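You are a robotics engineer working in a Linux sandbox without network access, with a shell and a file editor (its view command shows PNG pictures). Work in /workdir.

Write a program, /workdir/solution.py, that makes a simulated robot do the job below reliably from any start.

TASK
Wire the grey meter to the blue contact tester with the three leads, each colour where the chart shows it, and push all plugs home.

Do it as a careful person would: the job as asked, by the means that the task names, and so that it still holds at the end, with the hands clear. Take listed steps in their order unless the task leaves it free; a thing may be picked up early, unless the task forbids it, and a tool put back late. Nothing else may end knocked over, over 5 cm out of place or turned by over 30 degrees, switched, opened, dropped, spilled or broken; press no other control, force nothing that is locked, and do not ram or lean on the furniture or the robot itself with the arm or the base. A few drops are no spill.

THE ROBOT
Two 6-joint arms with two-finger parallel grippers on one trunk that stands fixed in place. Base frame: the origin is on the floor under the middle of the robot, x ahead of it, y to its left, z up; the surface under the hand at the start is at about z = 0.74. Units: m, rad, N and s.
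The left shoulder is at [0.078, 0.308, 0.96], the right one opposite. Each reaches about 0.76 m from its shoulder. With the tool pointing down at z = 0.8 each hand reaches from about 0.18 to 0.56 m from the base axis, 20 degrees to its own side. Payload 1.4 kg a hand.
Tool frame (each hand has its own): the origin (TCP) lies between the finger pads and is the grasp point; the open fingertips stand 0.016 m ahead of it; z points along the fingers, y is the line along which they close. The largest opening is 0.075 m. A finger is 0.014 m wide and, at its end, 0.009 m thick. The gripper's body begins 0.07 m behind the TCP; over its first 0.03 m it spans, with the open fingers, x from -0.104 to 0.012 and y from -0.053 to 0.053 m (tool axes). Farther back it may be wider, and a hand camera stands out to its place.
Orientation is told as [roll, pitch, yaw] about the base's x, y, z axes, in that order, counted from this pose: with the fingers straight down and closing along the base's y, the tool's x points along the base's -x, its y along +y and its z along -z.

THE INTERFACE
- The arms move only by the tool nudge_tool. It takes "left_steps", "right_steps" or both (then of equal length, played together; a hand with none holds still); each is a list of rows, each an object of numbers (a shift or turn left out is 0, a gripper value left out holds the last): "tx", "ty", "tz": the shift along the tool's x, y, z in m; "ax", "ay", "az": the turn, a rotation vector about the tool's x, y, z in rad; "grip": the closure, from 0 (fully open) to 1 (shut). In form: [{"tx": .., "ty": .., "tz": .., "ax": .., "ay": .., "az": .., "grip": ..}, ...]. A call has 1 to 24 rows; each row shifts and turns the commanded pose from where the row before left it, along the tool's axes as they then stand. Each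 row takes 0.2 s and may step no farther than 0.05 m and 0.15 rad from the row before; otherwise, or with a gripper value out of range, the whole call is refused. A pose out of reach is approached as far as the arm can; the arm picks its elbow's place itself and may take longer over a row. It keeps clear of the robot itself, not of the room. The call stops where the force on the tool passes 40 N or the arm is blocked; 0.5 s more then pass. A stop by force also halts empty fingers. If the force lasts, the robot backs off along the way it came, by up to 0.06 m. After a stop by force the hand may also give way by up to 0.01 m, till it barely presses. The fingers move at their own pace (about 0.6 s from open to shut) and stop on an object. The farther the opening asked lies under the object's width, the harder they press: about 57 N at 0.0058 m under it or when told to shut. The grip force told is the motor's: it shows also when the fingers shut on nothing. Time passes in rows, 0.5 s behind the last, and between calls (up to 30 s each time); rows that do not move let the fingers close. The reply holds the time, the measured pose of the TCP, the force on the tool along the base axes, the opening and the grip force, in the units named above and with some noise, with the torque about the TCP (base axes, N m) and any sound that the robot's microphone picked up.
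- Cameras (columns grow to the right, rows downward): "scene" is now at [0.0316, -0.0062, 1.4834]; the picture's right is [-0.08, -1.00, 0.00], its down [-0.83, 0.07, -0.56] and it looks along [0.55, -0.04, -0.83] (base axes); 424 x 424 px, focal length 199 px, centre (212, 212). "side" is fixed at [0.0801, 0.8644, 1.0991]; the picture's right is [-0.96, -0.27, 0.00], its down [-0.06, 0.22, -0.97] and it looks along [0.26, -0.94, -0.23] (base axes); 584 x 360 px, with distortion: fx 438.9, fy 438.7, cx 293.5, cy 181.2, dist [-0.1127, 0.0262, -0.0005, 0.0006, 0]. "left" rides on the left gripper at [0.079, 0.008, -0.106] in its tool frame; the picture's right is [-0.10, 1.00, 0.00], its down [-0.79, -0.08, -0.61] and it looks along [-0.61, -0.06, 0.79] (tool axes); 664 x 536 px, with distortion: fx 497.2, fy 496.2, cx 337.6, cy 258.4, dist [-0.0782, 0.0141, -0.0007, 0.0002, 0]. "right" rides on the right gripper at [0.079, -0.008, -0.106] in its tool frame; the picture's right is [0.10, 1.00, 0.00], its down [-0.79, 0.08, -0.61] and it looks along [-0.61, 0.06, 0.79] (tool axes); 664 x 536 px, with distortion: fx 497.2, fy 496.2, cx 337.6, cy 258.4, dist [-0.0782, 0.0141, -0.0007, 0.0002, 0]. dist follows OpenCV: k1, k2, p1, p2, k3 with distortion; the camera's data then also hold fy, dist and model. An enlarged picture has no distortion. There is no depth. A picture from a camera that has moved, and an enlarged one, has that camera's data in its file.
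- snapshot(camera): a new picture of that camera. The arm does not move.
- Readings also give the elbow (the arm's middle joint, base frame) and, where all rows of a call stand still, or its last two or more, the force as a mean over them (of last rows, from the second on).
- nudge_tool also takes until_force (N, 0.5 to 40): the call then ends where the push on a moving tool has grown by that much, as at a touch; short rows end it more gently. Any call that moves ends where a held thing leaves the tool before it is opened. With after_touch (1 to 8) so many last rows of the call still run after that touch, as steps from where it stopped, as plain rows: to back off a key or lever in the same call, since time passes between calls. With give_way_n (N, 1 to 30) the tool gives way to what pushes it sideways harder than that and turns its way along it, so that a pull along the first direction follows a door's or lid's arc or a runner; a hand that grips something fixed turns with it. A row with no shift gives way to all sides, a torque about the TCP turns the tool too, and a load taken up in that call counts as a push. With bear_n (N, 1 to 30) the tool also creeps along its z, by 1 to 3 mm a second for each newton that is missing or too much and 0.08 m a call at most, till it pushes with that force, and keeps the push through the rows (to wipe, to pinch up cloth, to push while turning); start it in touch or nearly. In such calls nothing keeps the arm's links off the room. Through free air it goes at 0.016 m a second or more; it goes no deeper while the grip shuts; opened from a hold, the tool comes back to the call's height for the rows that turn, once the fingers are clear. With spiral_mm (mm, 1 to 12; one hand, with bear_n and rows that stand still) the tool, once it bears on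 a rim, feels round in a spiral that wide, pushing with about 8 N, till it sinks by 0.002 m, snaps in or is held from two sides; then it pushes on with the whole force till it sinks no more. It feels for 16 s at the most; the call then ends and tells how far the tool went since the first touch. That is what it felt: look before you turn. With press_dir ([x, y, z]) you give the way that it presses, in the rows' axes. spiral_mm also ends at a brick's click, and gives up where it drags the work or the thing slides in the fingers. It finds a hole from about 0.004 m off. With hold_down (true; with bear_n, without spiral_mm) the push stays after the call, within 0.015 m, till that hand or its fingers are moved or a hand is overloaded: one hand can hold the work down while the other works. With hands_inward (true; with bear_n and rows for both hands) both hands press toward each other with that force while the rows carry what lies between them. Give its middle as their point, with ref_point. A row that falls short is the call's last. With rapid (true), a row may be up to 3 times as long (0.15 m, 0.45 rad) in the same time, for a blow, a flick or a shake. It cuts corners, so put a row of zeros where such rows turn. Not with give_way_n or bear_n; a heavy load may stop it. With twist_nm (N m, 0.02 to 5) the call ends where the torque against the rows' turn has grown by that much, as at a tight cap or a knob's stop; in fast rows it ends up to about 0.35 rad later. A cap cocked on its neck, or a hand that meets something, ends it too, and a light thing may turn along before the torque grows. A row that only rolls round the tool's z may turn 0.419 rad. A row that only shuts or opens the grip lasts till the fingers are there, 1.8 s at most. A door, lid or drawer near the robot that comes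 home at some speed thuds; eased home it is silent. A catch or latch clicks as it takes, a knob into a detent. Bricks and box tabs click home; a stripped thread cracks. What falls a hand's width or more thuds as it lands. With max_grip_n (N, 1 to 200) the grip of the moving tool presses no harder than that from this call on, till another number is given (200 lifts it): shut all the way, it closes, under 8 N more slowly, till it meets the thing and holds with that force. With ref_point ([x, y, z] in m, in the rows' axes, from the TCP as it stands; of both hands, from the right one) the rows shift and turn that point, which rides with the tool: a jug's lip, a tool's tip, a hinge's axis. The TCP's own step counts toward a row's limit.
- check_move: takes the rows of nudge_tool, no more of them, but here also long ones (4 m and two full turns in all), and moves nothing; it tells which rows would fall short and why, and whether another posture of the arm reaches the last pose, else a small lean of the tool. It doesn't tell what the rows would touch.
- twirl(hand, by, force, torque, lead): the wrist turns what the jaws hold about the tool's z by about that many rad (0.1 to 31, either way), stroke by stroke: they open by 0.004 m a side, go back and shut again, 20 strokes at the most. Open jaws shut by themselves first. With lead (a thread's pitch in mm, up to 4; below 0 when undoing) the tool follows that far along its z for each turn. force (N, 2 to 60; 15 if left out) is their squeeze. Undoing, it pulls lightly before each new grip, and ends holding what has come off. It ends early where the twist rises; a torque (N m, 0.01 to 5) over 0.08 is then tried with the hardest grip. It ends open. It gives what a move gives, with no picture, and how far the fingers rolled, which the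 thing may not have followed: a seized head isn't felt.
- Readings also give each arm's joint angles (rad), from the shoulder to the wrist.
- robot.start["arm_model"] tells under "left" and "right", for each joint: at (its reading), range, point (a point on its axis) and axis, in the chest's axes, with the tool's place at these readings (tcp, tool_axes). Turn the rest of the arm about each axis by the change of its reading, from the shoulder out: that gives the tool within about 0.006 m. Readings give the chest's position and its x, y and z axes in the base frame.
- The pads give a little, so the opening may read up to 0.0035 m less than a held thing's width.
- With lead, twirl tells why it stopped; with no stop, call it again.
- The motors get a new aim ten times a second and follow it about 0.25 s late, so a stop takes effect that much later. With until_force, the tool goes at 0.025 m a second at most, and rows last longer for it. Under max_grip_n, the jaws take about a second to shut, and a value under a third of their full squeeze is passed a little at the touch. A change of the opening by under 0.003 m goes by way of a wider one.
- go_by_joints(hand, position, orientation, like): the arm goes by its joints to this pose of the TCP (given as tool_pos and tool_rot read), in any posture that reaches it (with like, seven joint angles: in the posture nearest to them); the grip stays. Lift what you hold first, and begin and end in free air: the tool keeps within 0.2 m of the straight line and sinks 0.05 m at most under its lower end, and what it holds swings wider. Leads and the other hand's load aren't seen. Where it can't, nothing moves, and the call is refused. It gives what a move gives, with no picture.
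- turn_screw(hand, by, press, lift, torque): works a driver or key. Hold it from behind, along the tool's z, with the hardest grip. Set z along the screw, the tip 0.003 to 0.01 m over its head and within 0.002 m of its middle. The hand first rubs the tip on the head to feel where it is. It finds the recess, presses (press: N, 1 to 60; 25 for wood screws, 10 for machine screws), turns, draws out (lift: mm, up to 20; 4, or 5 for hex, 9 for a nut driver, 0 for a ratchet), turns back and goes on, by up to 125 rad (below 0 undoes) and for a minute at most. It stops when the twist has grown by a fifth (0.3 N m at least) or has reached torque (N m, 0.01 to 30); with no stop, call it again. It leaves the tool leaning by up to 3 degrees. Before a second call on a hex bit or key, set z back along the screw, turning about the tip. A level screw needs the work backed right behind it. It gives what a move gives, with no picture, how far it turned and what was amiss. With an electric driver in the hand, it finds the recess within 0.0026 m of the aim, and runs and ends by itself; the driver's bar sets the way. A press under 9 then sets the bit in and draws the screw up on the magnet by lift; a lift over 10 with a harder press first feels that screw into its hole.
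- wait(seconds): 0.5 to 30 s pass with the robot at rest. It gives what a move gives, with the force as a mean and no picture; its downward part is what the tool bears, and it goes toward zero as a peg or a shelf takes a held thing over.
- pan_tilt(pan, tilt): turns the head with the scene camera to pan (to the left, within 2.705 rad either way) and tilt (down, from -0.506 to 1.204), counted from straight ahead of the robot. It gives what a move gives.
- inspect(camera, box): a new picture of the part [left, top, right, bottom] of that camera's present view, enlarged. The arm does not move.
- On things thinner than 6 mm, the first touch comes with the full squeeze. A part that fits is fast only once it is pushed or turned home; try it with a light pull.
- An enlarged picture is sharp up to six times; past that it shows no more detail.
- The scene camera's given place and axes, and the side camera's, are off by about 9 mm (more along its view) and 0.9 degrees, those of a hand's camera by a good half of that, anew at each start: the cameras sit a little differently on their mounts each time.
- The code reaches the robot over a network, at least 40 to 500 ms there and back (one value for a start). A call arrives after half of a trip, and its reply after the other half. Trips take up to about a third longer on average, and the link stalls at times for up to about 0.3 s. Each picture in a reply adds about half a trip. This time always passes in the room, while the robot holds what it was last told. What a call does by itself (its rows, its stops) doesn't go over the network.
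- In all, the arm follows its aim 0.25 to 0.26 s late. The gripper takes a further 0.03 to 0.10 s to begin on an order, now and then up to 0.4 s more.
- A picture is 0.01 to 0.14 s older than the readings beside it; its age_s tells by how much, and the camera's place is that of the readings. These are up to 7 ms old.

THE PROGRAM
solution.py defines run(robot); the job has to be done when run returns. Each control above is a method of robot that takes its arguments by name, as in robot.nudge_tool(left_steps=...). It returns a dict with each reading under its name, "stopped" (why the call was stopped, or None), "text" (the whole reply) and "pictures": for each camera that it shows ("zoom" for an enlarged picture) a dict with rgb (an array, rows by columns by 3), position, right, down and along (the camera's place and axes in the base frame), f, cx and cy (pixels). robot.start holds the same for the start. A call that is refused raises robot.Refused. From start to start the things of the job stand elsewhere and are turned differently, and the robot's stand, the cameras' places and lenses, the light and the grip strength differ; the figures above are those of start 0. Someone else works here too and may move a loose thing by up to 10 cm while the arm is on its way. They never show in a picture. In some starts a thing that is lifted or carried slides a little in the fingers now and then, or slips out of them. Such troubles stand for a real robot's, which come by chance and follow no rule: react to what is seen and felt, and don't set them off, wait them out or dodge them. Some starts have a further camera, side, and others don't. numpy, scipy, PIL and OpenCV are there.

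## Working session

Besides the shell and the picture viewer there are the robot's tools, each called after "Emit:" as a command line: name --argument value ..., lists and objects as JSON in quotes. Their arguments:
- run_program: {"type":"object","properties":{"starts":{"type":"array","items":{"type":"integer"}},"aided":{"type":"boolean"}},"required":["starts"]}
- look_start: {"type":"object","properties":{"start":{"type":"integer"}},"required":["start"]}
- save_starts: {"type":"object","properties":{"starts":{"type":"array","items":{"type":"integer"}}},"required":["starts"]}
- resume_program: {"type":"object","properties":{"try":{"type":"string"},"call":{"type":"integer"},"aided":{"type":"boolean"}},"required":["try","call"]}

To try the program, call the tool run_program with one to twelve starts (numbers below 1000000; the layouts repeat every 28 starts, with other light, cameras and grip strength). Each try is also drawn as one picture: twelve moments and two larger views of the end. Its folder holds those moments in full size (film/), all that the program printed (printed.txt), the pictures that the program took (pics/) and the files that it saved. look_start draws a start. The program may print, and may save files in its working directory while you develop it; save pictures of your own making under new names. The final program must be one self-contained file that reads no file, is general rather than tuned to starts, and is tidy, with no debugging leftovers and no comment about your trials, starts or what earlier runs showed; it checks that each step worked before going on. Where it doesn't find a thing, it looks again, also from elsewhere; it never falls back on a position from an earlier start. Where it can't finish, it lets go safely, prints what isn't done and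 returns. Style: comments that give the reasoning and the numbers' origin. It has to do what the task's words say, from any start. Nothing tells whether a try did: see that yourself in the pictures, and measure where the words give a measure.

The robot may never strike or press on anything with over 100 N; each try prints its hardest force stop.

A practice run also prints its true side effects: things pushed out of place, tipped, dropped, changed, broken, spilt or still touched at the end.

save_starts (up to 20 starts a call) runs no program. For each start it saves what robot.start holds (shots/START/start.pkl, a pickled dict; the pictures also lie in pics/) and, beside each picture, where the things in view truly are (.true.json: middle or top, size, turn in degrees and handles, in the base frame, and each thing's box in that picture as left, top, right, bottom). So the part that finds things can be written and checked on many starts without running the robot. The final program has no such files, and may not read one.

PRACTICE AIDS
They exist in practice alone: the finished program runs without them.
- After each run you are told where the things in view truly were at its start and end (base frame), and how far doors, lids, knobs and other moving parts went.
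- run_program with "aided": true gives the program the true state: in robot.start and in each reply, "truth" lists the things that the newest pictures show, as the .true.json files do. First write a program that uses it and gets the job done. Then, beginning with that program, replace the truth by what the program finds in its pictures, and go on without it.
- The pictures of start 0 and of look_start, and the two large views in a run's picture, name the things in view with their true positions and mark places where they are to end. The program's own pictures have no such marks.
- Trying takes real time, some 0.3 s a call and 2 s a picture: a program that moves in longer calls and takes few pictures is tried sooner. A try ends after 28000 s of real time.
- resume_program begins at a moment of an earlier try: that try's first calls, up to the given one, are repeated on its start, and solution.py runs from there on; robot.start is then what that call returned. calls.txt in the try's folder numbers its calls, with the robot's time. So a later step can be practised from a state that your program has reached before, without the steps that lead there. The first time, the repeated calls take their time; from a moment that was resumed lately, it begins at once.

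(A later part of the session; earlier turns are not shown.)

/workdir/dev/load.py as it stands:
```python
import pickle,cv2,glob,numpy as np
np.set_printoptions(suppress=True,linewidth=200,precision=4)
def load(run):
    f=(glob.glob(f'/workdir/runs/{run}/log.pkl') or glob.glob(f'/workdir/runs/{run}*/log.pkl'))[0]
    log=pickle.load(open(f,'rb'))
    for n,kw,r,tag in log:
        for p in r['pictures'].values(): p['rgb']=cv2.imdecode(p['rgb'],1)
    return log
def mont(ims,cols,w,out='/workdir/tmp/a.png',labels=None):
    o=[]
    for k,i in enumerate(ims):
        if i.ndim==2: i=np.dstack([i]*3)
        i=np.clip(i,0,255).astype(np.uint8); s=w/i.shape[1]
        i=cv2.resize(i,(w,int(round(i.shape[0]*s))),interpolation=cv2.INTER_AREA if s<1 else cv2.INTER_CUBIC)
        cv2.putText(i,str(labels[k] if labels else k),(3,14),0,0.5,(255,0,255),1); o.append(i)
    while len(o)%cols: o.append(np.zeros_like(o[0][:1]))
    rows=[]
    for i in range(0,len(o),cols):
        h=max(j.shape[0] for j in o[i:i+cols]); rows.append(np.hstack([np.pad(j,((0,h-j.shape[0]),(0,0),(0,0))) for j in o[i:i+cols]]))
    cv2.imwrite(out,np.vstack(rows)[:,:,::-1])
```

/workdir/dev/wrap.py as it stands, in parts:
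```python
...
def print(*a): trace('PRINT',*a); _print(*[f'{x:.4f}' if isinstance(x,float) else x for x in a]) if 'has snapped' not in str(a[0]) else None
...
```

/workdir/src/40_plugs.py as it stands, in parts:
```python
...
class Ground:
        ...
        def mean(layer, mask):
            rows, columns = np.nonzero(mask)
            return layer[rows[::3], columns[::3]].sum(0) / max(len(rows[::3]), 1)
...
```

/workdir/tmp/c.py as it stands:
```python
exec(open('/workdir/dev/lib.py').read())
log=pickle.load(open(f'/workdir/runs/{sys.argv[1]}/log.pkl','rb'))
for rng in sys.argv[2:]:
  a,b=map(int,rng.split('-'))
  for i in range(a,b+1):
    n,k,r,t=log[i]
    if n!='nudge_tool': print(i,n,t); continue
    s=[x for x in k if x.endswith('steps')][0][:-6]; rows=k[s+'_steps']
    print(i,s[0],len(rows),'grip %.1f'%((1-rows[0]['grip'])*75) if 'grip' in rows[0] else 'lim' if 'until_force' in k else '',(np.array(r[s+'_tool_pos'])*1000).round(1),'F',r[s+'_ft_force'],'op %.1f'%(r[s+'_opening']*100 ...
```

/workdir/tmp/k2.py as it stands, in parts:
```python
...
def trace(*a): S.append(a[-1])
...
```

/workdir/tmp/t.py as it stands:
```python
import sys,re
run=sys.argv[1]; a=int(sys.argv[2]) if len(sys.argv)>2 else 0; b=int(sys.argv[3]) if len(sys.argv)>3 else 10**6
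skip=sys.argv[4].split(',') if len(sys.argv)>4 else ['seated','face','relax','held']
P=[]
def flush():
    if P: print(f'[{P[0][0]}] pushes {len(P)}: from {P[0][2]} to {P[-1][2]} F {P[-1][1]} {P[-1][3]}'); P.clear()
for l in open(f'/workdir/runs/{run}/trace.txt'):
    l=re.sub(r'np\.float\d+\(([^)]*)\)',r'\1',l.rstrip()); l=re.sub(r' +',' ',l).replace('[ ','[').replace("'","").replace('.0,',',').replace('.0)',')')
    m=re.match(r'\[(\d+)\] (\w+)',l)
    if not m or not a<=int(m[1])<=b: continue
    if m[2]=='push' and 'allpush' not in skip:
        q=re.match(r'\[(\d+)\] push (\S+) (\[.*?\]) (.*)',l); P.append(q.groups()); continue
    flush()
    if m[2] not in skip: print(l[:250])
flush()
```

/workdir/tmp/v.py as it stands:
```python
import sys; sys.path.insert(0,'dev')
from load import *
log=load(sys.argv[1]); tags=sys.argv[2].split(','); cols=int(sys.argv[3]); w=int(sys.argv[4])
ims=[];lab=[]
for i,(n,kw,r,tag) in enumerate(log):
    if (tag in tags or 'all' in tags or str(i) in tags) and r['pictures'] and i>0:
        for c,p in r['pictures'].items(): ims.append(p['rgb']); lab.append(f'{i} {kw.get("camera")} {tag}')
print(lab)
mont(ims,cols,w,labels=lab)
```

View /workdir/tmp/a.png

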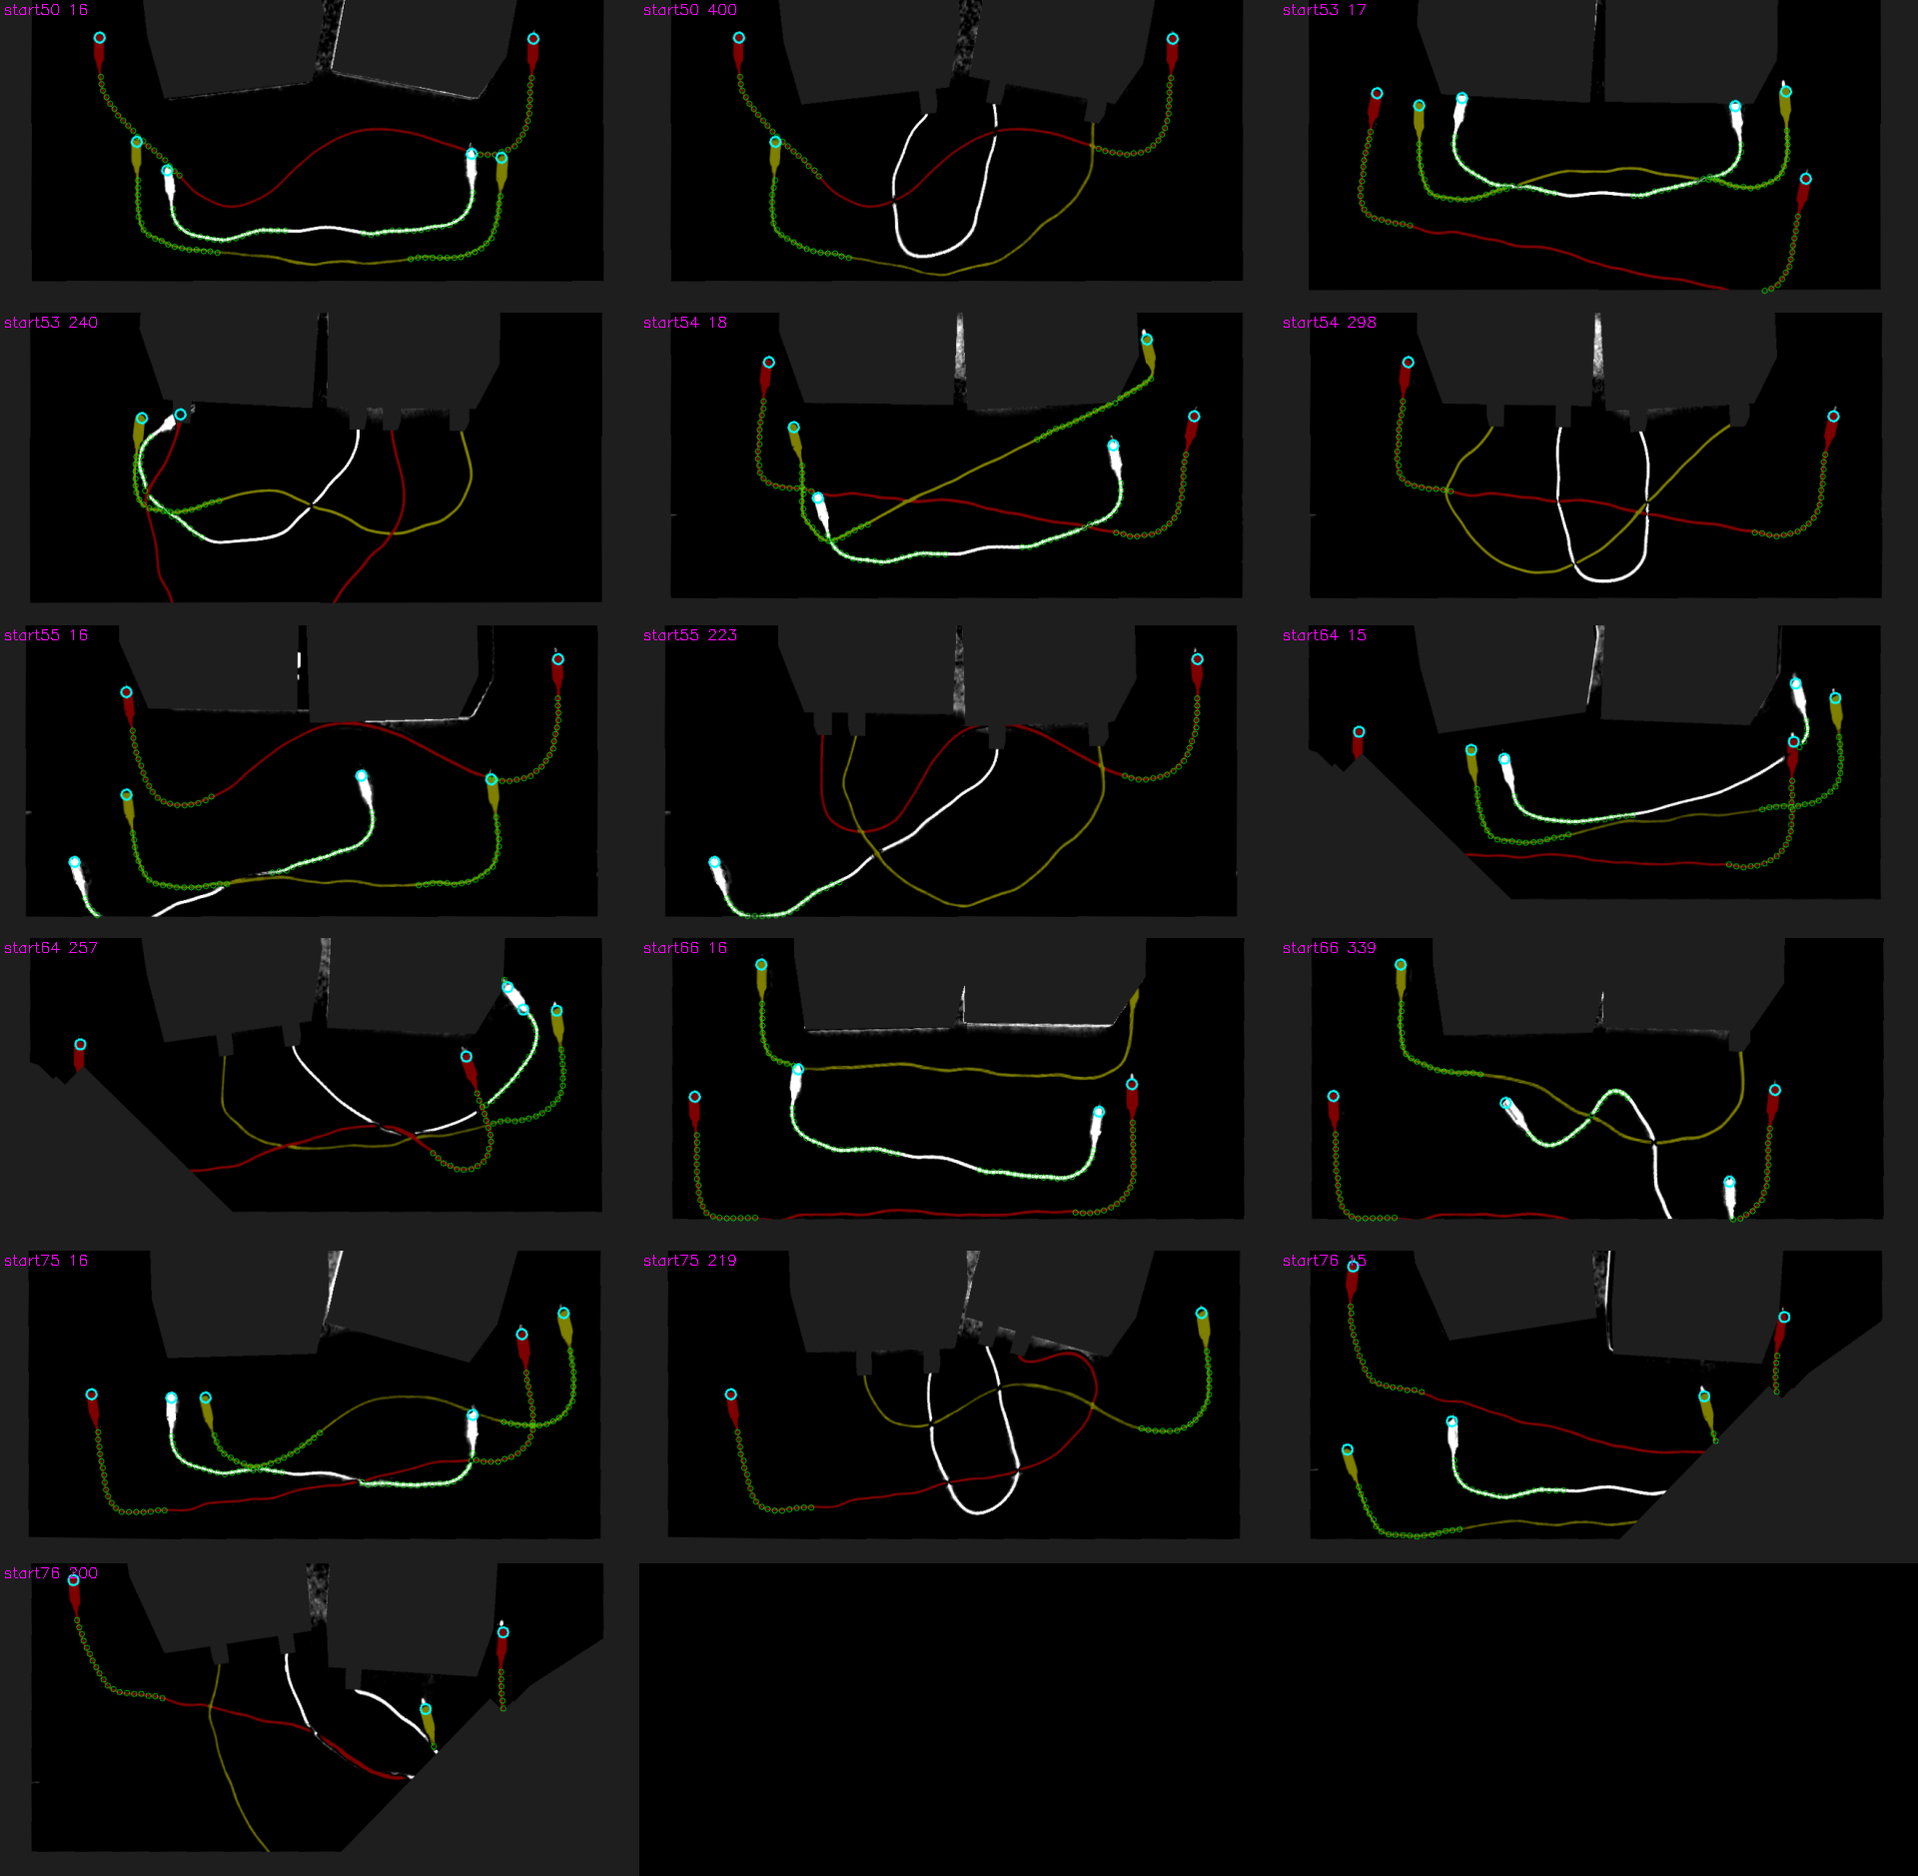

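```bash
cd /workdir && python3 tmp/t.py 018_start66 0 345 seated,EXC,line,see | cut -c1-180 | awk '/JOB \(black/,/loose/' | head -70; echo; python3 tmp/t.py 018_start50 0 400 seated,EXC,line,see | cut -c1-180 | awk '/JOB \(black/,/loose/' | head -75
```

```text
[105] JOB (black, meter, 3) left [463.4 72.6 746.7 0. 0. -10. ] plug 0.89
[111] plan plug 0.89 0.00 [-34.2 0. 9.6 180. 45. 180. ] slide 0.00 0.00 0.00
[120] grip 0.99 12.00 [-3.4 1.9 5.5]
[122] held [-30.8 0.4 10.1 45. ] slide 1.75 7.83 0.00
[126] face [-3.4 -1.9 3. -0.8 0.3 -0.2]
[127] held [-30.6 0.4 10. 45. ] slide 1.75 6.39 0.00
[129] face [1.4 0.7 0.3 0.1 -0.1 0.1]
[136] held [-30.6 0.4 10. 45. ] slide 2.00 11.33 0.00
[137] face [0. -0.1 0.7 0. -0. 0. ]
[145] pushes 12: from [-12.2 -1.5 5.7] to [-5.3 2.1 1.3] F 14.00 [-18. 2.5 2.2]
[157] relax [-10.8 -0.4 -5.1] [0.7 -2.8 -0.5]
[158] held [-30.8 0.4 10.1 44.9] slide 1.75 9.83 0.00
[159] face [1.4 1. 0.6 0.1 -0.1 0.2]
[159] stays [-12.1 -1.3 -5.6 0.4 1. -0.9]
[163] held [-30.5 0.4 10.1 44.9] slide 1.75 7.02 0.00
[164] face [-2.6 -2.6 -0.5 -0. 0.1 -0.3]
[172] pushes 12: from [-11.3 -0.4 4.2] to [-4. 3.3 0.7] F 14.00 [-14.9 -0.4 4.2]
[184] relax [-9.1 -0. -5.3] [-1. -2.5 0.8]
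[185] held [-30.3 0.5 10.1 44.7] slide 1.75 5.39 0.00
[186] face [2.8 2.8 0.3 0. -0.1 0.4]
[186] stays [-12.6 -2.7 -5.5 0.5 1. -1. ]
[190] held [-30.5 0.5 10.1 44.7] slide 1.75 6.26 0.00
[191] face [-2.7 -3.1 -0.1 -0.1 0.1 -0.3]
[194] pushes 13: from [-11.9 -1.4 3.5] to [-4.3 3.5 -0. ] F 14.00 [-15.1 -0.5 3.6]
[207] relax [-9.4 0.1 -4.3] [-5.3 3. 1.3]
[208] held [-30.5 0.5 10.1 44.9] slide 2.00 6.04 0.00
[209] face [2.6 3.2 -0.5 0.1 -0.1 0.3]
[209] stays [-12.3 -3.1 -5.2 0.6 1.2 -1.1]
[214] held [-30.5 0.5 10.1 44.7] slide 2.00 6.23 0.00
[215] face [-2.5 -3.2 0.7 -0.2 0. -0.2]
[219] pushes 12: from [-11.9 -0.5 3.7] to [-4.3 3.2 1. ] F 14.00 [-15.8 -0.8 5.1]
[231] relax [-9.6 -0.1 -5.1] [-0.1 -0.8 0.6]
[232] held [-30.5 0.5 10.1 44.7] slide 2.00 7.01 0.00
[233] face [2.2 3. -0.3 0.1 -0. 0.3]
[233] stays [-12.2 -3. -3.1 0.7 1. -1. ]
[237] held [-30.5 0.5 10.1 44.7] slide 2.00 7.59 0.00
[238] face [-2.1 -3.4 0.3 -0.1 0.1 -0.3]
[241] pushes 12: from [-11.4 -1.2 4.4] to [-4.6 3.5 -1.4] F 14.00 [-18.2 6.4 -0.1]
[253] relax [-9.3 -0.2 -6.5] [-0.6 -3.1 0.1]
[254] held [-30.5 0.4 10.1 44.7] slide 2.00 6.83 0.00
[255] face [2.7 2.9 0.3 0.1 -0.1 0.3]
[255] stays [-12.4 -3. -9.6 0.4 1.3 -1.2]
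[259] held [-30.5 0.5 10.1 44.7] slide 2.00 6.73 0.00
[260] face [-2.6 -2.6 -0.7 -0. 0.1 -0.2]
[263] pushes 14: from [-12.7 -0.6 3.7] to [-4.9 3.3 0.4] F 14.00 [-16.9 1.9 -0.2]
[277] relax [-10. -0.5 -5.5] [-0.8 -2.2 0.3]
[278] held [-30.1 0.4 11. 45.3] slide 0.75 5.21 0.00
[279] face [2.3 2.7 0.4 0. 0. 0.3]
[279] stays [-13.1 -3.1 -4. 0.4 1.5 -1.2]
[280] PRINT Trying again: the black plug does not go into its socket.
[305] loose [(black, 0.84, 310, -322, -10), (black, 0.82, 503, -108, 20), (red, 0.97, 428, 215, 0), (red, 0.97, 425, -391, -10), (yellow, 0.93, 608, 120, 0)]
[305] JOB (black, meter, 3) left [502.7 -107.9 746.7 0. 0. 20. ] plug 3.35
[311] plan carry 8.62 -20.00 [-36.3 0. 9.6 180. 45. 180. ] slide 0.00 0.00 0.00
[322] grip 0.18 12.00 [-2.8 -1. 5.2]
[341] loose [(black, 0.86, 412, -22, 40), (black, 0.84, 300, -327, 0), (red, 0.97, 429, 216, 0), (red, 0.97, 425, -391, -10), (yellow, 0.92, 608, 120, 0)]
[341] JOB (black, meter, 3) left [412.2 -21.6 746.7 0. 0. 40. ] plug 0.89

[18] JOB (black, tester, 0) right [390.8 -308.4 746.7 0. 0. 0. ] plug 0.89
[24] plan plug 0.89 0.00 [-34.5 0. 10.1 180. 40. 180. ] slide 0.00 0.00 0.00
[35] grip 1.00 12.00 [0.2 0.3 1.4]
[37] held [-34.5 -1.1 10.5 61.1] slide 0.00 1.30 0.00
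[41] face [-1.5 0.2 3.2 -0.3 0.3 -1.1]
[42] held [-33.3 -1.7 12.2 39.9] slide -1.50 3.44 0.00
[44] face [2.6 -1.3 -3. 0.4 -0.1 0.6]
[47] held [-30.6 -1.3 12.7 39.6] slide -0.50 6.56 0.00
[48] face [-0.1 -0.4 0.1 -0.1 -0.1 -0. ]
[53] pushes 10: from [-16.6 -0.6 -0.1] to [-2.5 -1.1 1.5] F 6.50 [-10. -2. 0.6] snap
[63] relax [-3.8 -1.2 0.3] [-4.5 0.2 5.5]
[64] PRINT The black plug has snapped into the testers socket 1.
[69] loose [(black, 0.75, 367, 109, -30), (red, 0.99, 548, -392, 0), (red, 0.96, 546, 205, 0), (yellow, 0.93, 384, -349, 0), (yellow, 0.92, 403, 153, 0)]
[69] JOB (black, meter, 3) left [366.8 109.4 746.7 0. 0. -30. ] plug 1.18
[75] plan plug 1.10 0.00 [-34.2 0. 9.6 180. 45. 180. ] slide 0.00 0.00 0.00
[84] grip 1.07 11.80 [-0.8 0.6 2.6]
[86] held [-32.9 0.4 10.1 45.3] slide 0.75 4.78 0.00
[88] face [-8.6 -0.1 4.3 -0.4 0.6 0.9]
[89] held [-32.8 1. 10.1 45.2] slide 0.50 5.75 0.00
[91] face [0.8 -1.1 0.9 -0. -0. 0.1]
[96] held [-32.6 0.3 10.1 45.2] slide 0.75 7.40 0.00
[97] face [0.1 -0.5 0.5 -0.1 -0.2 -0. ]
[105] pushes 11: from [-11.8 0.6 2.2] to [-7. 3.8 1.4] F 14.00 [-16.4 3.7 0. ]
[116] relax [-11.1 0.4 -2.4] [-1.5 -0.8 0.3]
[117] held [-32.6 0.3 10.1 45.2] slide 1.00 6.52 0.00
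[118] face [1.2 2.4 -0.4 0.3 -0.1 0.3]
[118] stays [-12.7 -2. -1.6 0.1 1.1 -1.2]
[122] held [-32.6 0.3 10.1 45.2] slide 1.00 8.49 0.00
[123] face [-2. -2.3 -0.6 -0.1 0.1 -0.4]
[127] pushes 13: from [-12.4 0.1 2.8] to [-5.3 3.7 -1.8] F 14.00 [-16. 2.3 1.4]
[140] relax [-10.3 -0.3 -5.4] [-1.2 -1.4 1.2]
[141] held [-32.6 0.3 10.1 45. ] slide 1.00 6.48 0.00
[142] face [2.1 2.1 0.1 0. -0.2 0.2]
[142] stays [-12.7 -2.4 -5.3 0.3 1.4 -1.2]
[150] held [-32.6 0.2 10.1 45. ] slide 1.00 8.36 0.00
[151] face [-2.5 -2.5 0.3 -0.1 0.2 -0.2]
[154] pushes 12: from [-11. -0.1 3.4] to [-4.8 3.8 1.5] F 14.00 [-15.5 -1.1 4. ]
[166] relax [-9.4 -0.4 -2.7] [-3. -0.9 1.6]
[167] held [-32.4 0.2 10.1 44.9] slide 0.75 7.99 0.00
[168] face [2.7 2.5 -0.4 0.1 -0.2 0.3]
[168] stays [-12.8 -2.8 -3.5 0.5 1.4 -1. ]
[173] held [-32.6 0.2 10.1 44.9] slide 0.75 9.74 0.00
[174] face [-2.6 -2.2 -0.3 -0. 0.2 -0.4]
[178] pushes 12: from [-12.5 -0.3 3.5] to [-5.1 3.1 0.1] F 14.00 [-16.9 6.4 2. ]
[190] relax [-9.4 -0.8 -3.5] [-1.6 -2.7 0.9]
[191] held [-32.6 0.2 10.1 44.9] slide 1.00 9.04 0.00
[192] face [2.7 1.9 0.6 -0. -0.2 0.3]
[192] stays [-12.5 -2.7 -2.6 0.5 1.3 -1.1]
[197] held [-32.6 0.2 10.1 44.9] slide 1.00 11.28 0.00
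[198] face [-2.6 -2.6 -0. -0.1 0.1 -0.4]
[203] pushes 13: from [-12.8 -0.2 2.1] to [-5.2 4.3 0.6] F 14.00 [-15.3 1.4 3.6]
[216] relax [-10.1 -0.1 -3.4] [-0.8 0.2 1. ]
[217] held [-32.6 0.2 10.2 44.7] slide 1.00 5.87 0.00
[218] face [2. 2.4 -0. 0.1 -0.1 0.4]
[218] stays [-12.6 -2.5 -6.1 0.4 0.7 -0.8]
[224] held [-32.6 0.2 10.2 44.7] slide 1.00 9.08 0.00
[225] face [-2. -2.6 -0.1 -0.1 0.1 -0.4]
[229] pushes 12: from [-12.3 -0.4 3.5] to [-5. 4. 0.3] F 14.00 [-15.8 4.6 0.3]
[241] relax [-9.6 0.3 -3.6] [-2.3 -0.7 0.4]
[242] held [-32.6 0.2 10.2 44.7] slide 1.00 7.85 0.00
[243] face [2.4 2.8 -0.1 0.1 -0.1 0.4]
[243] stays [-12.5 -2.4 -0.3 0.2 1. -1. ]
[244] PRINT Trying again: the black plug does not go into its socket.
[268] loose [(black, 0.74, 428, -51, -40), (red, 0.98, 548, -392, 0), (red, 0.95, 546, 205, 0), (yellow, 0.93, 403, 153, 0), (yellow, 0.91, 384, -349, 0)]
[268] JOB (black, meter, 3) left [428.4 -50.7 746.7 0. 0. -40. ] plug 1.11
[274] plan plug 1.30 0.00 [-34.2 0. 9.6 180. 45. 180. ] slide 0.00 0.00 0.00
[285] grip -0.21 11.90 [-2.1 2.5 5.8]
[287] held [-34.6 0.7 10. 44. ] slide -1.00 5.39 0.00
[289] face [-2.2 -2.4 -0.7 -0.2 0.2 -0.3]
[290] held [-37. 0.7 8.5 57.7] slide -1.25 2.78 0.00
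[292] face [-5.6 2.1 1.8 -0.1 0.3 0.8]
[297] held [-35.1 0.6 10.1 44.1] slide -1.25 3.48 0.00
[298] face [0. 0.7 -0.5 0. 0.1 0.1]
[306] pushes 10: from [-11.3 -0.8 4.5] to [5.9 0.6 -0.4] F 6.50 [-3.6 0.3 -3.1]
[316] relax [4.5 -0.8 -2.2] [-0.9 -0.9 1.5]
```

```bash
cd /workdir && python3 tmp/t.py 018_start66 137 186 allpush | cut -c1-180; python3 tmp/c.py 018_start66 137-146;  python3 tmp/t.py 018_start50 298 330 allpush | cut -c1-180; python3 tmp/v.py 018_start66 136,137,158,159,163,164 3 600
```

```text
[137] face [0. -0.1 0.7 0. -0. 0. ]
[137] line 0.00 0.00
[145] push 2 [-12.2 -1.5 5.7] [1.5 -1.9 -0.3]
[146] push 2.00 [-10.7 -1.8 2.1] [-5.8 3.1 1. ]
[147] push 2.00 [-10.5 -1.5 1. ] [-7.6 4.8 2.4]
[148] push 3.50 [-9.9 -1.3 -0.1] [-3.2 -1.2 1.2]
[149] push 5.00 [-9.2 -0.7 -0.2] [-8.4 3.3 0.3]
[150] push 6.50 [-8.6 -0.5 0.9] [-4.1 -3.3 1.6]
[151] push 8.00 [-8.1 0.4 0.4] [-10.1 2.1 1.2]
[152] push 9.50 [-7.8 0.5 0.5] [-8.4 -0.5 2.6]
[153] push 11.00 [-7. 1. 1.4] [-12.8 1.7 0.5]
[154] push 12.50 [-6.2 1.6 0.5] [-18. 5.6 3. ]
[155] push 14.00 [-5.4 1.9 1.8] [-13.3 -1.9 2.5]
[156] push 14.00 [-5.3 2.1 1.3] [-18. 2.5 2.2]
[157] relax [-10.8 -0.4 -5.1] [0.7 -2.8 -0.5]
[158] held [-30.8 0.4 10.1 44.9] slide 1.75 9.83 0.00
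[159] face [1.4 1. 0.6 0.1 -0.1 0.2]
[159] stays [-12.1 -1.3 -5.6 0.4 1. -0.9]
[159] line 0.00 0.00
[163] held [-30.5 0.4 10.1 44.9] slide 1.75 7.02 0.00
[164] face [-2.6 -2.6 -0.5 -0. 0.1 -0.3]
[164] line 0.00 0.00
[172] push 2 [-11.3 -0.4 4.2] [-1.3 1.9 0.7]
[173] push 2.00 [-9.4 -0.5 1.5] [-4.7 3.3 0.6]
[174] push 2.00 [-9.3 -0.2 0.4] [-3.9 0.6 0.9]
[175] push 3.50 [-8.7 -0.1 -0.3] [-5. 1.1 1.2]
[176] push 5.00 [-7.9 0.6 -0.2] [-6.6 -1.2 1.5]
[177] push 6.50 [-7.6 0.9 -0.4] [-10.1 3.1 -0.3]
[178] push 8.00 [-6.5 1.4 0.1] [-8.5 -0.6 3.2]
[179] push 8.00 [-6.5 1.6 -0.4] [-12. 2.8 2.5]
[180] push 9.50 [-6. 1.9 0.3] [-10.4 -1.4 3.1]
[181] push 11.00 [-5.5 2.5 -0.1] [-15.2 4.9 3.1]
[182] push 12.50 [-4.8 3.2 0.4] [-15.4 0.7 3.9]
[183] push 14.00 [-4. 3.3 0.7] [-14.9 -0.4 4.2]
[184] relax [-9.1 -0. -5.3] [-1. -2.5 0.8]
[185] held [-30.3 0.5 10.1 44.7] slide 1.75 5.39 0.00
[186] face [2.8 2.8 0.3 0. -0.1 0.4]
[186] stays [-12.6 -2.7 -5.5 0.5 1. -1. ]
[186] line 0.00 0.00
137 snapshot see_socket
138 l 1  [ 463.4 -117.   813.6] F [-2.4, 2.2, 0.2] op 12.0 59.4  
139 l 1  [ 464.5 -117.7  813.7] F [0.8, -1.7, -0.3] op 12.0 59.5  
140 l 1  [ 463.3 -115.7  811.2] F [1.5, -1.7, 0.0] op 12.0 59.5  
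141 l 1  [ 463.8 -116.5  812.5] F [-0.5, 0.7, -0.1] op 12.0 58.9  
142 l 1  [ 464.9 -116.3  813.1] F [-0.4, 1.5, -0.3] op 12.0 58.8  
143 l 1  [ 464.9 -116.3  813.2] F [-1.1, 0.6, 0.5] op 12.0 59.3  
144 l 1  [ 463.5 -115.6  811.7] F [1.3, -0.8, -1.1] op 12.0 59.0  
145 l 3  [ 468.7 -117.9  818.1] F [1.5, -1.9, -0.3] op 12.0 58.9  
146 l 2  [ 470.3 -117.9  814.9] F [-5.8, 3.1, 1.0] op 12.0 58.7  
[298] face [0. 0.7 -0.5 0. 0.1 0.1]
[298] line 0.00 0.00
[306] push 2 [-11.3 -0.8 4.5] [1.3 -2.8 -1. ]
[307] push 2.00 [-5.1 0.4 2.9] [-1.5 2.2 0.4]
[308] push 2.00 [-2.5 -0.2 1.6] [-2.7 2.4 -0.4]
[309] push 2.00 [-1.8 -0.5 1. ] [-4.8 2.1 0.9]
[310] push 3.50 [0.1 0. -0.6] [-1.9 -4.5 -3.2]
[311] push 3.50 [1.9 -0.2 -1.1] [-3.8 2.4 -2.9]
[312] push 3.50 [2. -0.1 -1.1] [-3.5 0.8 -1.6]
[313] push 5.00 [3.2 0.3 -1. ] [-5.2 2. -3.7]
[314] push 5.00 [3.5 0.2 -1.1] [-7. 3.5 -1.4]
[315] push 6.50 [5.9 0.6 -0.4] [-3.6 0.3 -3.1]
[316] relax [4.5 -0.8 -2.2] [-0.9 -0.9 1.5]
[317] held [-32.4 0.3 9.7 44.2] slide 1.25 5.70 0.00
[318] face [7.5 -0.6 -1.3 0.4 -0.5 -0.6]
[318] stays [-5.1 -0. -0.2 -0.4 0.7 0.2]
[320] face [-0. 0.1 0.2 0.1 -0. 0. ]
[323] regrip 12.00 [-36.5 0. 9.6 180. 45. 180. ] -5.09 0.80
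[324] push 2 [-3.3 1.2 0.2] [-1.1 3.2 -0.6]
[325] push 2.00 [-2.8 1.5 0.1] [-3.7 2. 0. ]
[326] push 3.50 [-2. 1.8 0.6] [-3.1 -2.4 0.5]
[327] push 5.00 [-0.8 2.4 0.6] [-4.1 -0.8 2.2]
[328] push 5.00 [-0.6 2.7 0.3] [-6.9 0.2 0.8]
[329] push 6.50 [0.5 2.9 0.4] [-7.4 2.1 2.7]
[330] push 6.50 [0.8 3.3 0.5] [-9.1 1.9 1.9]
['136 left check_held', '137 left see_socket', '158 left check_held', '159 left see_socket', '163 left check_held', '164 left see_socket']
```

View /workdir/tmp/a.png

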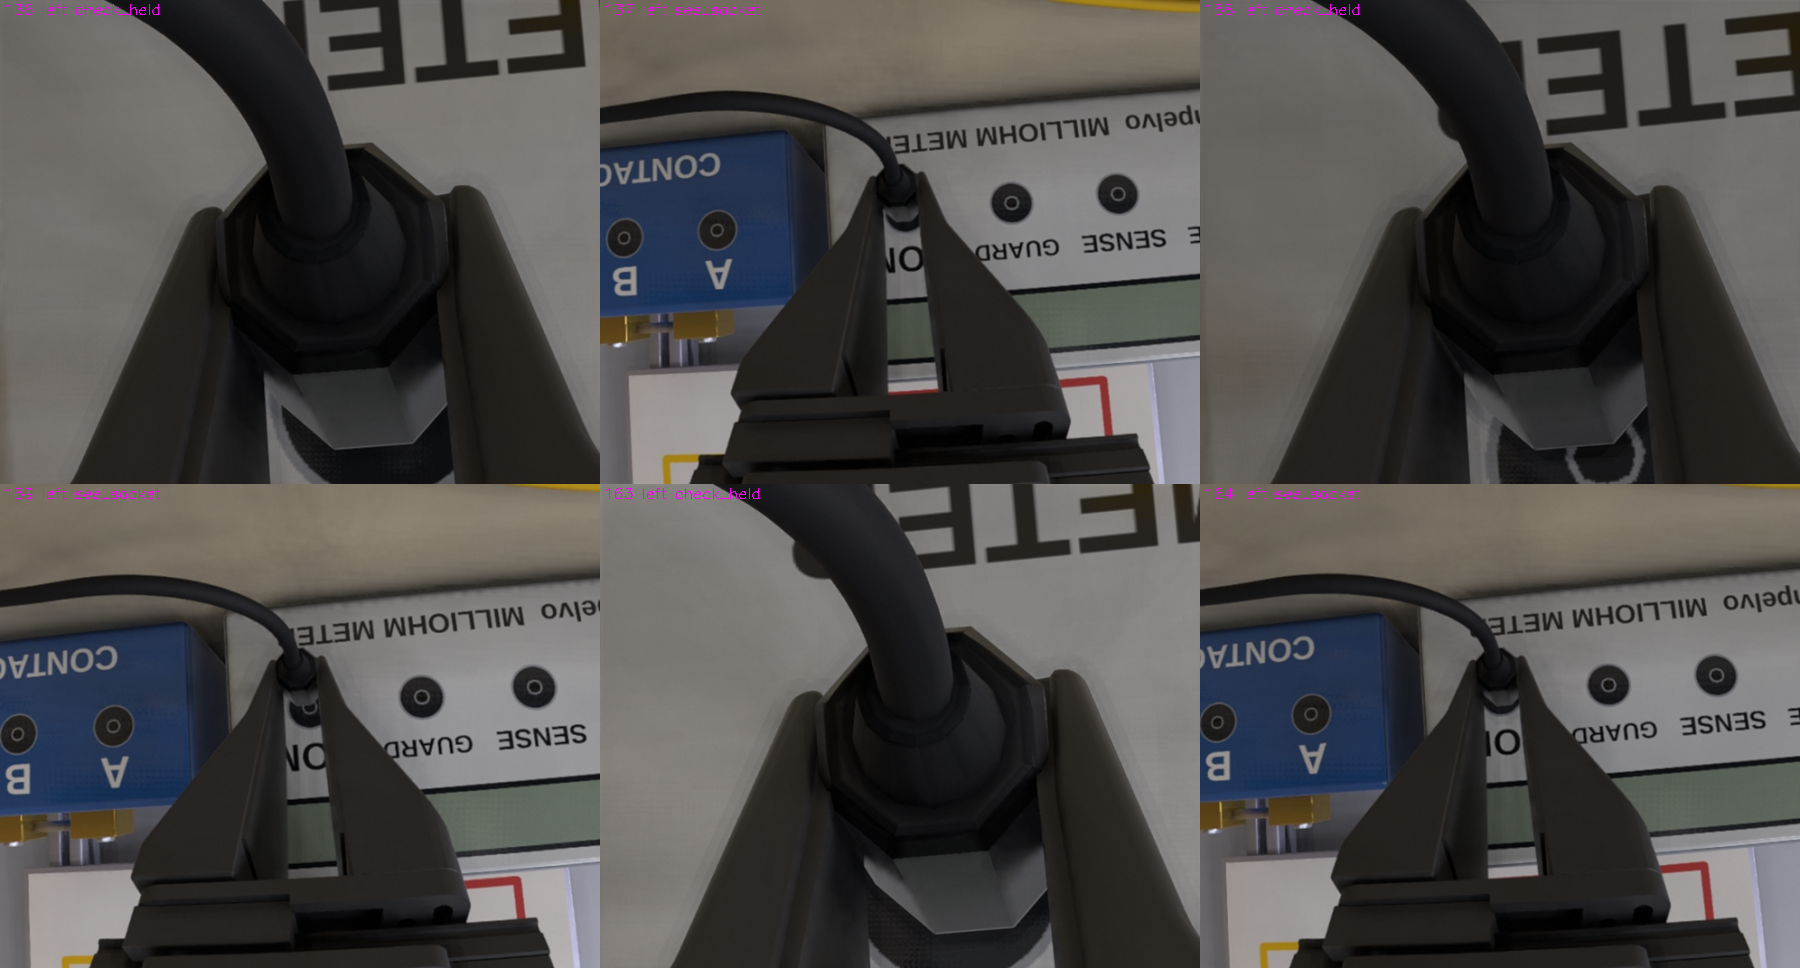

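```bash
cd /workdir && cat > tmp/k9.py <<'E'
import re,os,numpy as np
np.set_printoptions(suppress=True,linewidth=200,precision=1)
rows=[]
for run in sorted(os.listdir('runs')):
    if run[:3] not in('014','015','016','017','018') or not os.path.exists(f'runs/{run}/trace.txt'): continue
    cur=None; job=None; prev=''; att=0
    for l in open(f'runs/{run}/trace.txt'):
        m=re.match(r"\[(\d+)\] (\w+) ?(.*)",l)
        if not m: continue
        k=m[2]; nums=lambda s:np.array(re.findall(r'-?\d+\.?\d*',s),float)
        if k=='JOB': q=re.match(r"\('(\w+)', '(\w+)', (\d)\) (\w+)",m[3]); job=q[2][0]+q[3]+q[4][0]; att=0; cur=None
        if k=='push':
            if prev!='push':
                cur=None
                if prev!='regrip': cur=dict(run=run[4:],i=m[1],job=job,att=att,P=[],snap=False,stays=None,face=None); rows.append(cur); att+=1
            if cur: cur['P'].append(nums(m[3])); cur['snap']|='snap' in l
        if k=='face' and cur and cur['face'] is None and prev=='held': cur['face']=nums(m[3])[:3]
        if k=='stays' and cur: cur['stays']=nums(m[3]); cur=None
        prev=k
import collections
by=collections.defaultdict(list)
for r in rows:
    ok=r['snap'] or (r['stays'] is not None and r['stays'][0]>-9.2)
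    r['ok']=ok
    if r['att']==0: by[r['job']].append(r)
for j,R in sorted(by.items()):
    f=np.array([r['P'][0][1:4] for r in R]); print(j,len(R),'ok',sum(r['ok'] for r in R),'snap',sum(r['snap'] for r in R),'first',f.mean(0),f.std(0))
for r in rows:
    if not r['ok'] and r['att']<2: print(r['run'],r['i'],r['job'],r['att'],[p[1:4].tolist() for p in r['P'][:3]],'F',r['P'][-1][0],'face',r['face'],'stays',None if r['stays'] is None else r['stays'][:3])
print('ok but no snap')
for r in rows:
    if r['ok'] and not r['snap']: print(r['run'],r['i'],r['job'],r['att'],r['P'][0][1:4],r['P'][-1][:4],'face',r['face'],'stays',r['stays'][[0,1,2,4,5]])
E
python3 tmp/k9.py
```

```text
m0l 16 ok 15 snap 12 first [-13.8  -0.2   1.9] [1.  0.6 1.2]
m0r 9 ok 9 snap 9 first [-13.9   0.3   1.7] [0.4 0.6 0.4]
m1l 16 ok 16 snap 12 first [-13.8  -0.4   2. ] [1.1 0.6 1.2]
m1r 9 ok 9 snap 9 first [-13.9   0.3   2. ] [0.9 0.7 0.8]
m3l 17 ok 13 snap 9 first [-12.8  -0.6   3. ] [1.1 0.6 1.3]
m3r 10 ok 9 snap 7 first [-13.2   0.7   2.7] [1.8 0.7 1.6]
t0l 2 ok 2 snap 1 first [-13.9  -0.9   2.4] [0.3 0.  1.1]
t0r 17 ok 15 snap 15 first [-14.8   0.    1.1] [1.2 0.4 0.7]
t1l 3 ok 3 snap 3 first [-13.6  -0.2   2.2] [0.1 0.2 0.4]
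t1r 22 ok 21 snap 18 first [-13.6   0.2   1.8] [0.9 0.7 0.8]
t3l 3 ok 3 snap 3 first [-13.6   0.2   1.8] [0.8 0.2 0.4]
t3r 23 ok 19 snap 16 first [-14.1   0.    1.2] [1.6 0.7 0.9]
start14 54 t3r 0 [[-16.6, -1.4, -0.3], [-16.6, -0.9, -0.3], [-16.1, -0.7, 0.1]] F 8.0 face [ 0.3 -0.4  0.5] stays None
start2 388 m3l 0 [[-13.0, -0.2, 1.6], [-12.5, -0.3, -0.2], [-11.9, -0.5, -1.4]] F 17.0 face None stays None
start20 53 m3r 0 [[-17.2, -0.2, 0.2], [-16.7, -0.9, 0.0], [-16.5, -1.2, 0.1]] F 6.5 face [-0.5  1.6  0.6] stays None
start20 211 t3r 0 [[-18.7, 0.4, -1.1], [-17.9, 0.4, 0.0], [-17.7, -0.2, -0.3]] F 9.5 face [0.5 0.4 0.4] stays None
start20 235 t3r 1 [[-18.9, 0.4, -1.5], [-18.7, 0.0, -1.2], [-18.1, -0.2, -0.5]] F 9.5 face [0.2 0.5 0.2] stays None
start20 334 t3r 0 [[-12.8, 0.5, 1.1], [-11.1, -0.4, 0.8], [-9.3, 0.2, 0.6]] F 6.5 face None stays None
start20 515 t1r 0 [[-14.5, -0.9, 1.0], [-13.4, -0.9, 0.9], [-12.0, -1.0, 0.5]] F 17.0 face None stays None
start30 339 m3l 0 [[-11.1, -0.6, 4.5], [-10.7, -0.2, 1.6], [-10.2, -0.1, 1.0]] F 17.0 face [1.  0.9 0.2] stays [-15.4  -1.6   3.7]
start30 363 m3l 1 [[-13.3, 0.4, 1.7], [-10.5, 1.8, 0.1], [-9.1, 1.8, -0.1]] F 8.0 face None stays None
start48 334 t3r 0 [[-12.5, -0.3, 0.4], [-10.1, 0.4, 0.7], [-9.7, -0.2, 0.8]] F 3.5 face [-0.4  0.9 -0.3] stays [-9.5 -0.5  1.1]
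start48 351 t3r 1 [[-12.5, 0.1, 0.9], [-12.3, -0.8, 0.3], [-11.7, -0.5, 0.6]] F 9.5 face [-0.1  0.9 -0.1] stays [-13.5  -0.7  -0. ]
start38 387 t0r 0 [[-16.6, 0.6, -0.4], [-15.7, -0.5, 0.5], [-15.9, -0.3, 0.2]] F 9.5 face [-0.7 -0.2 -0.7] stays None
start38 402 t0r 1 [[-16.5, -0.5, 0.3], [-15.8, -0.4, 0.6], [-15.3, -0.7, 0.5]] F 9.5 face [-0.2 -0.1 -0. ] stays None
start47 222 m0l 0 [[-13.1, -1.5, 2.0], [-12.4, -0.8, -0.6], [-11.8, -0.0, -0.7]] F 17.0 face [2.  2.1 0.1] stays [-14.1  -1.8  -4.3]
start47 250 m0l 1 [[-12.7, -0.1, 3.9], [-12.1, -0.5, 0.1], [-11.6, 0.1, 0.6]] F 15.5 face [ 2.   2.6 -0.5] stays [-14.1  -2.4  -4.4]
start50 105 m3l 0 [[-11.8, 0.6, 2.2], [-10.9, 0.2, 0.8], [-10.9, 0.1, 1.1]] F 14.0 face [ 1.2  2.4 -0.4] stays [-12.7  -2.   -1.6]
start50 127 m3l 1 [[-12.4, 0.1, 2.8], [-10.4, -0.9, 0.2], [-10.0, -0.7, -0.8]] F 14.0 face [2.1 2.1 0.1] stays [-12.7  -2.4  -5.3]
start54 122 t0r 0 [[-15.3, 0.2, 1.4], [-14.6, -0.9, 1.0], [-13.8, -1.0, 0.2]] F 9.5 face [-1.3 -0.4  1.5] stays None
start54 144 t0r 1 [[-9.5, 2.5, 5.5], [-8.8, 1.5, 0.9], [-8.0, 1.0, 0.4]] F 14.0 face [ 1.9 -1.3 -1.7] stays [-12.3   1.2   0.6]
start66 145 m3l 0 [[-12.2, -1.5, 5.7], [-10.7, -1.8, 2.1], [-10.5, -1.5, 1.0]] F 14.0 face [1.4 1.  0.6] stays [-12.1  -1.3  -5.6]
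start66 172 m3l 1 [[-11.3, -0.4, 4.2], [-9.4, -0.5, 1.5], [-9.3, -0.2, 0.4]] F 14.0 face [2.8 2.8 0.3] stays [-12.6  -2.7  -5.5]
ok but no snap
start29 116 t3r 0 [-12.6  -0.1   1.1] [ 5.  -4.9 -0.5  1. ] face [0.  0.3 0.1] stays [-6.8  0.  -0.2  0.2 -0.1]
start36 72 m3l 0 [-11.5  -0.8   3. ] [ 2.  -3.5  1.1  0.2] face [1.2 1.4 0.6] stays [-5.9 -0.2 -0.4  0.   0.6]
start36 135 m1l 0 [-12.1  -1.4   2.4] [ 2.  -1.   2.2 -0.8] face [ 1.5  1.7 -0.2] stays [-2.9  0.  -0.6 -1.2 -0.3]
start36 325 m0l 0 [-13.9  -0.8   3.1] [ 8.  -1.8  1.9 -1. ] face [ 1.6  2.  -0.6] stays [-8.2  0.2 -0.5 -3.  -0.4]
start36 403 t0l 0 [-13.6  -0.8   3.5] [17.   0.1  2.7 -1.4] face [2.8 0.9 0.3] stays [-7.5  0.2 -0.8 -4.7  0.8]
start44 202 t3r 0 [-12.3  -0.1   1.6] [ 3.5 -7.5 -1.   0.6] face [ 0.1 -0.1  0.4] stays [-8.6  0.1  0.6 -1.4  0.2]
start48 62 m3r 0 [-10.    1.7   5.3] [11.   6.5 -0.6  1.8] face [ 1.6 -0.1 -0.4] stays [-0.9 -0.1 -0.   1.4 -0. ]
start48 415 t3r 5 [-14.1  -0.6   0.6] [ 9.5 -3.  -0.8  0.1] face [ 0.  -0.3  0.2] stays [-6.3 -0.2  0.9  2.5  0. ]
start52 61 t3r 0 [-13.5   0.4   1.3] [ 5.  -6.  -0.2  0.5] face [-0.3 -0.1 -0.2] stays [-7.8 -0.4  0.8 -1.2  0.2]
start52 231 t1r 0 [-13.8   0.6   2.7] [ 8.  -1.5 -0.5  0.3] face [ 0.7 -1.2  0.1] stays [-6.7 -0.1 -0.3 -1.2  0.9]
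start36 53 m3l 0 [-11.9  -1.1   2.1] [5.  0.5 1.3 0.2] face [1.8 0.8 0.7] stays [-2.9 -0.1 -0.4 -0.1 -0. ]
start36 125 m1l 0 [-13.   -1.    3.3] [6.5 2.2 1.4 0.8] face [1.3 1.2 0.2] stays [-0.1 -0.1 -0.5 -0.3  0.1]
start38 319 m0l 0 [-12.8  -0.5   3.2] [8.  0.1 2.5 1.1] face [ 1.   1.1 -0. ] stays [-3.   0.1 -0.3  0.3 -0.2]
start44 425 m3r 0 [-11.7   1.1   4.4] [ 2.  -0.7 -1.9 -0.6] face [ 1.5 -1.9 -0.5] stays [-2.5  0.1 -0.6  0.1  0.5]
start48 649 t1r 0 [-12.7   0.7   2.8] [17.   1.7 -0.3  0.1] face [ 0.8 -0.9 -0.5] stays [-6.2 -0.2 -1.  -4.1  0.8]
start50 306 m3l 0 [-11.3  -0.8   4.5] [ 6.5  5.9  0.6 -0.4] face [ 7.5 -0.6 -1.3] stays [-5.1 -0.  -0.2  0.7  0.2]
start50 437 m1l 0 [-14.8   0.3   0.5] [ 8.  -4.9  2.6  1.3] face [0.4 0.3 0. ] stays [-6.6  0.1  0.1 -0.5 -0.1]
start55 188 m0l 0 [-13.5  -0.2   2.2] [ 8.  -0.4  3.2  1.3] face [ 0.6  1.8 -1. ] stays [-2.7  0.  -0.1  0.1  0. ]
start64 45 m3l 0 [-12.5  -1.7   2.1] [ 2.  -4.1  1.1 -0.1] face [ 1.   1.3 -0.2] stays [-5.2 -0.5 -0.7 -0.7  0.2]
start64 110 m1l 0 [-13.7  -1.2   2.1] [14.   0.5  1.1 -1.2] face [2.5 1.1 0.2] stays [-4.9 -0.2 -1.2 -4.9 -0.7]
start76 394 t1r 0 [-14.1   0.1   1.8] [14.  -0.9 -1.4 -0.8] face [ 0.7 -0.   0.1] stays [-7.  -0.3 -0.5 -3.5  0.9]
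```

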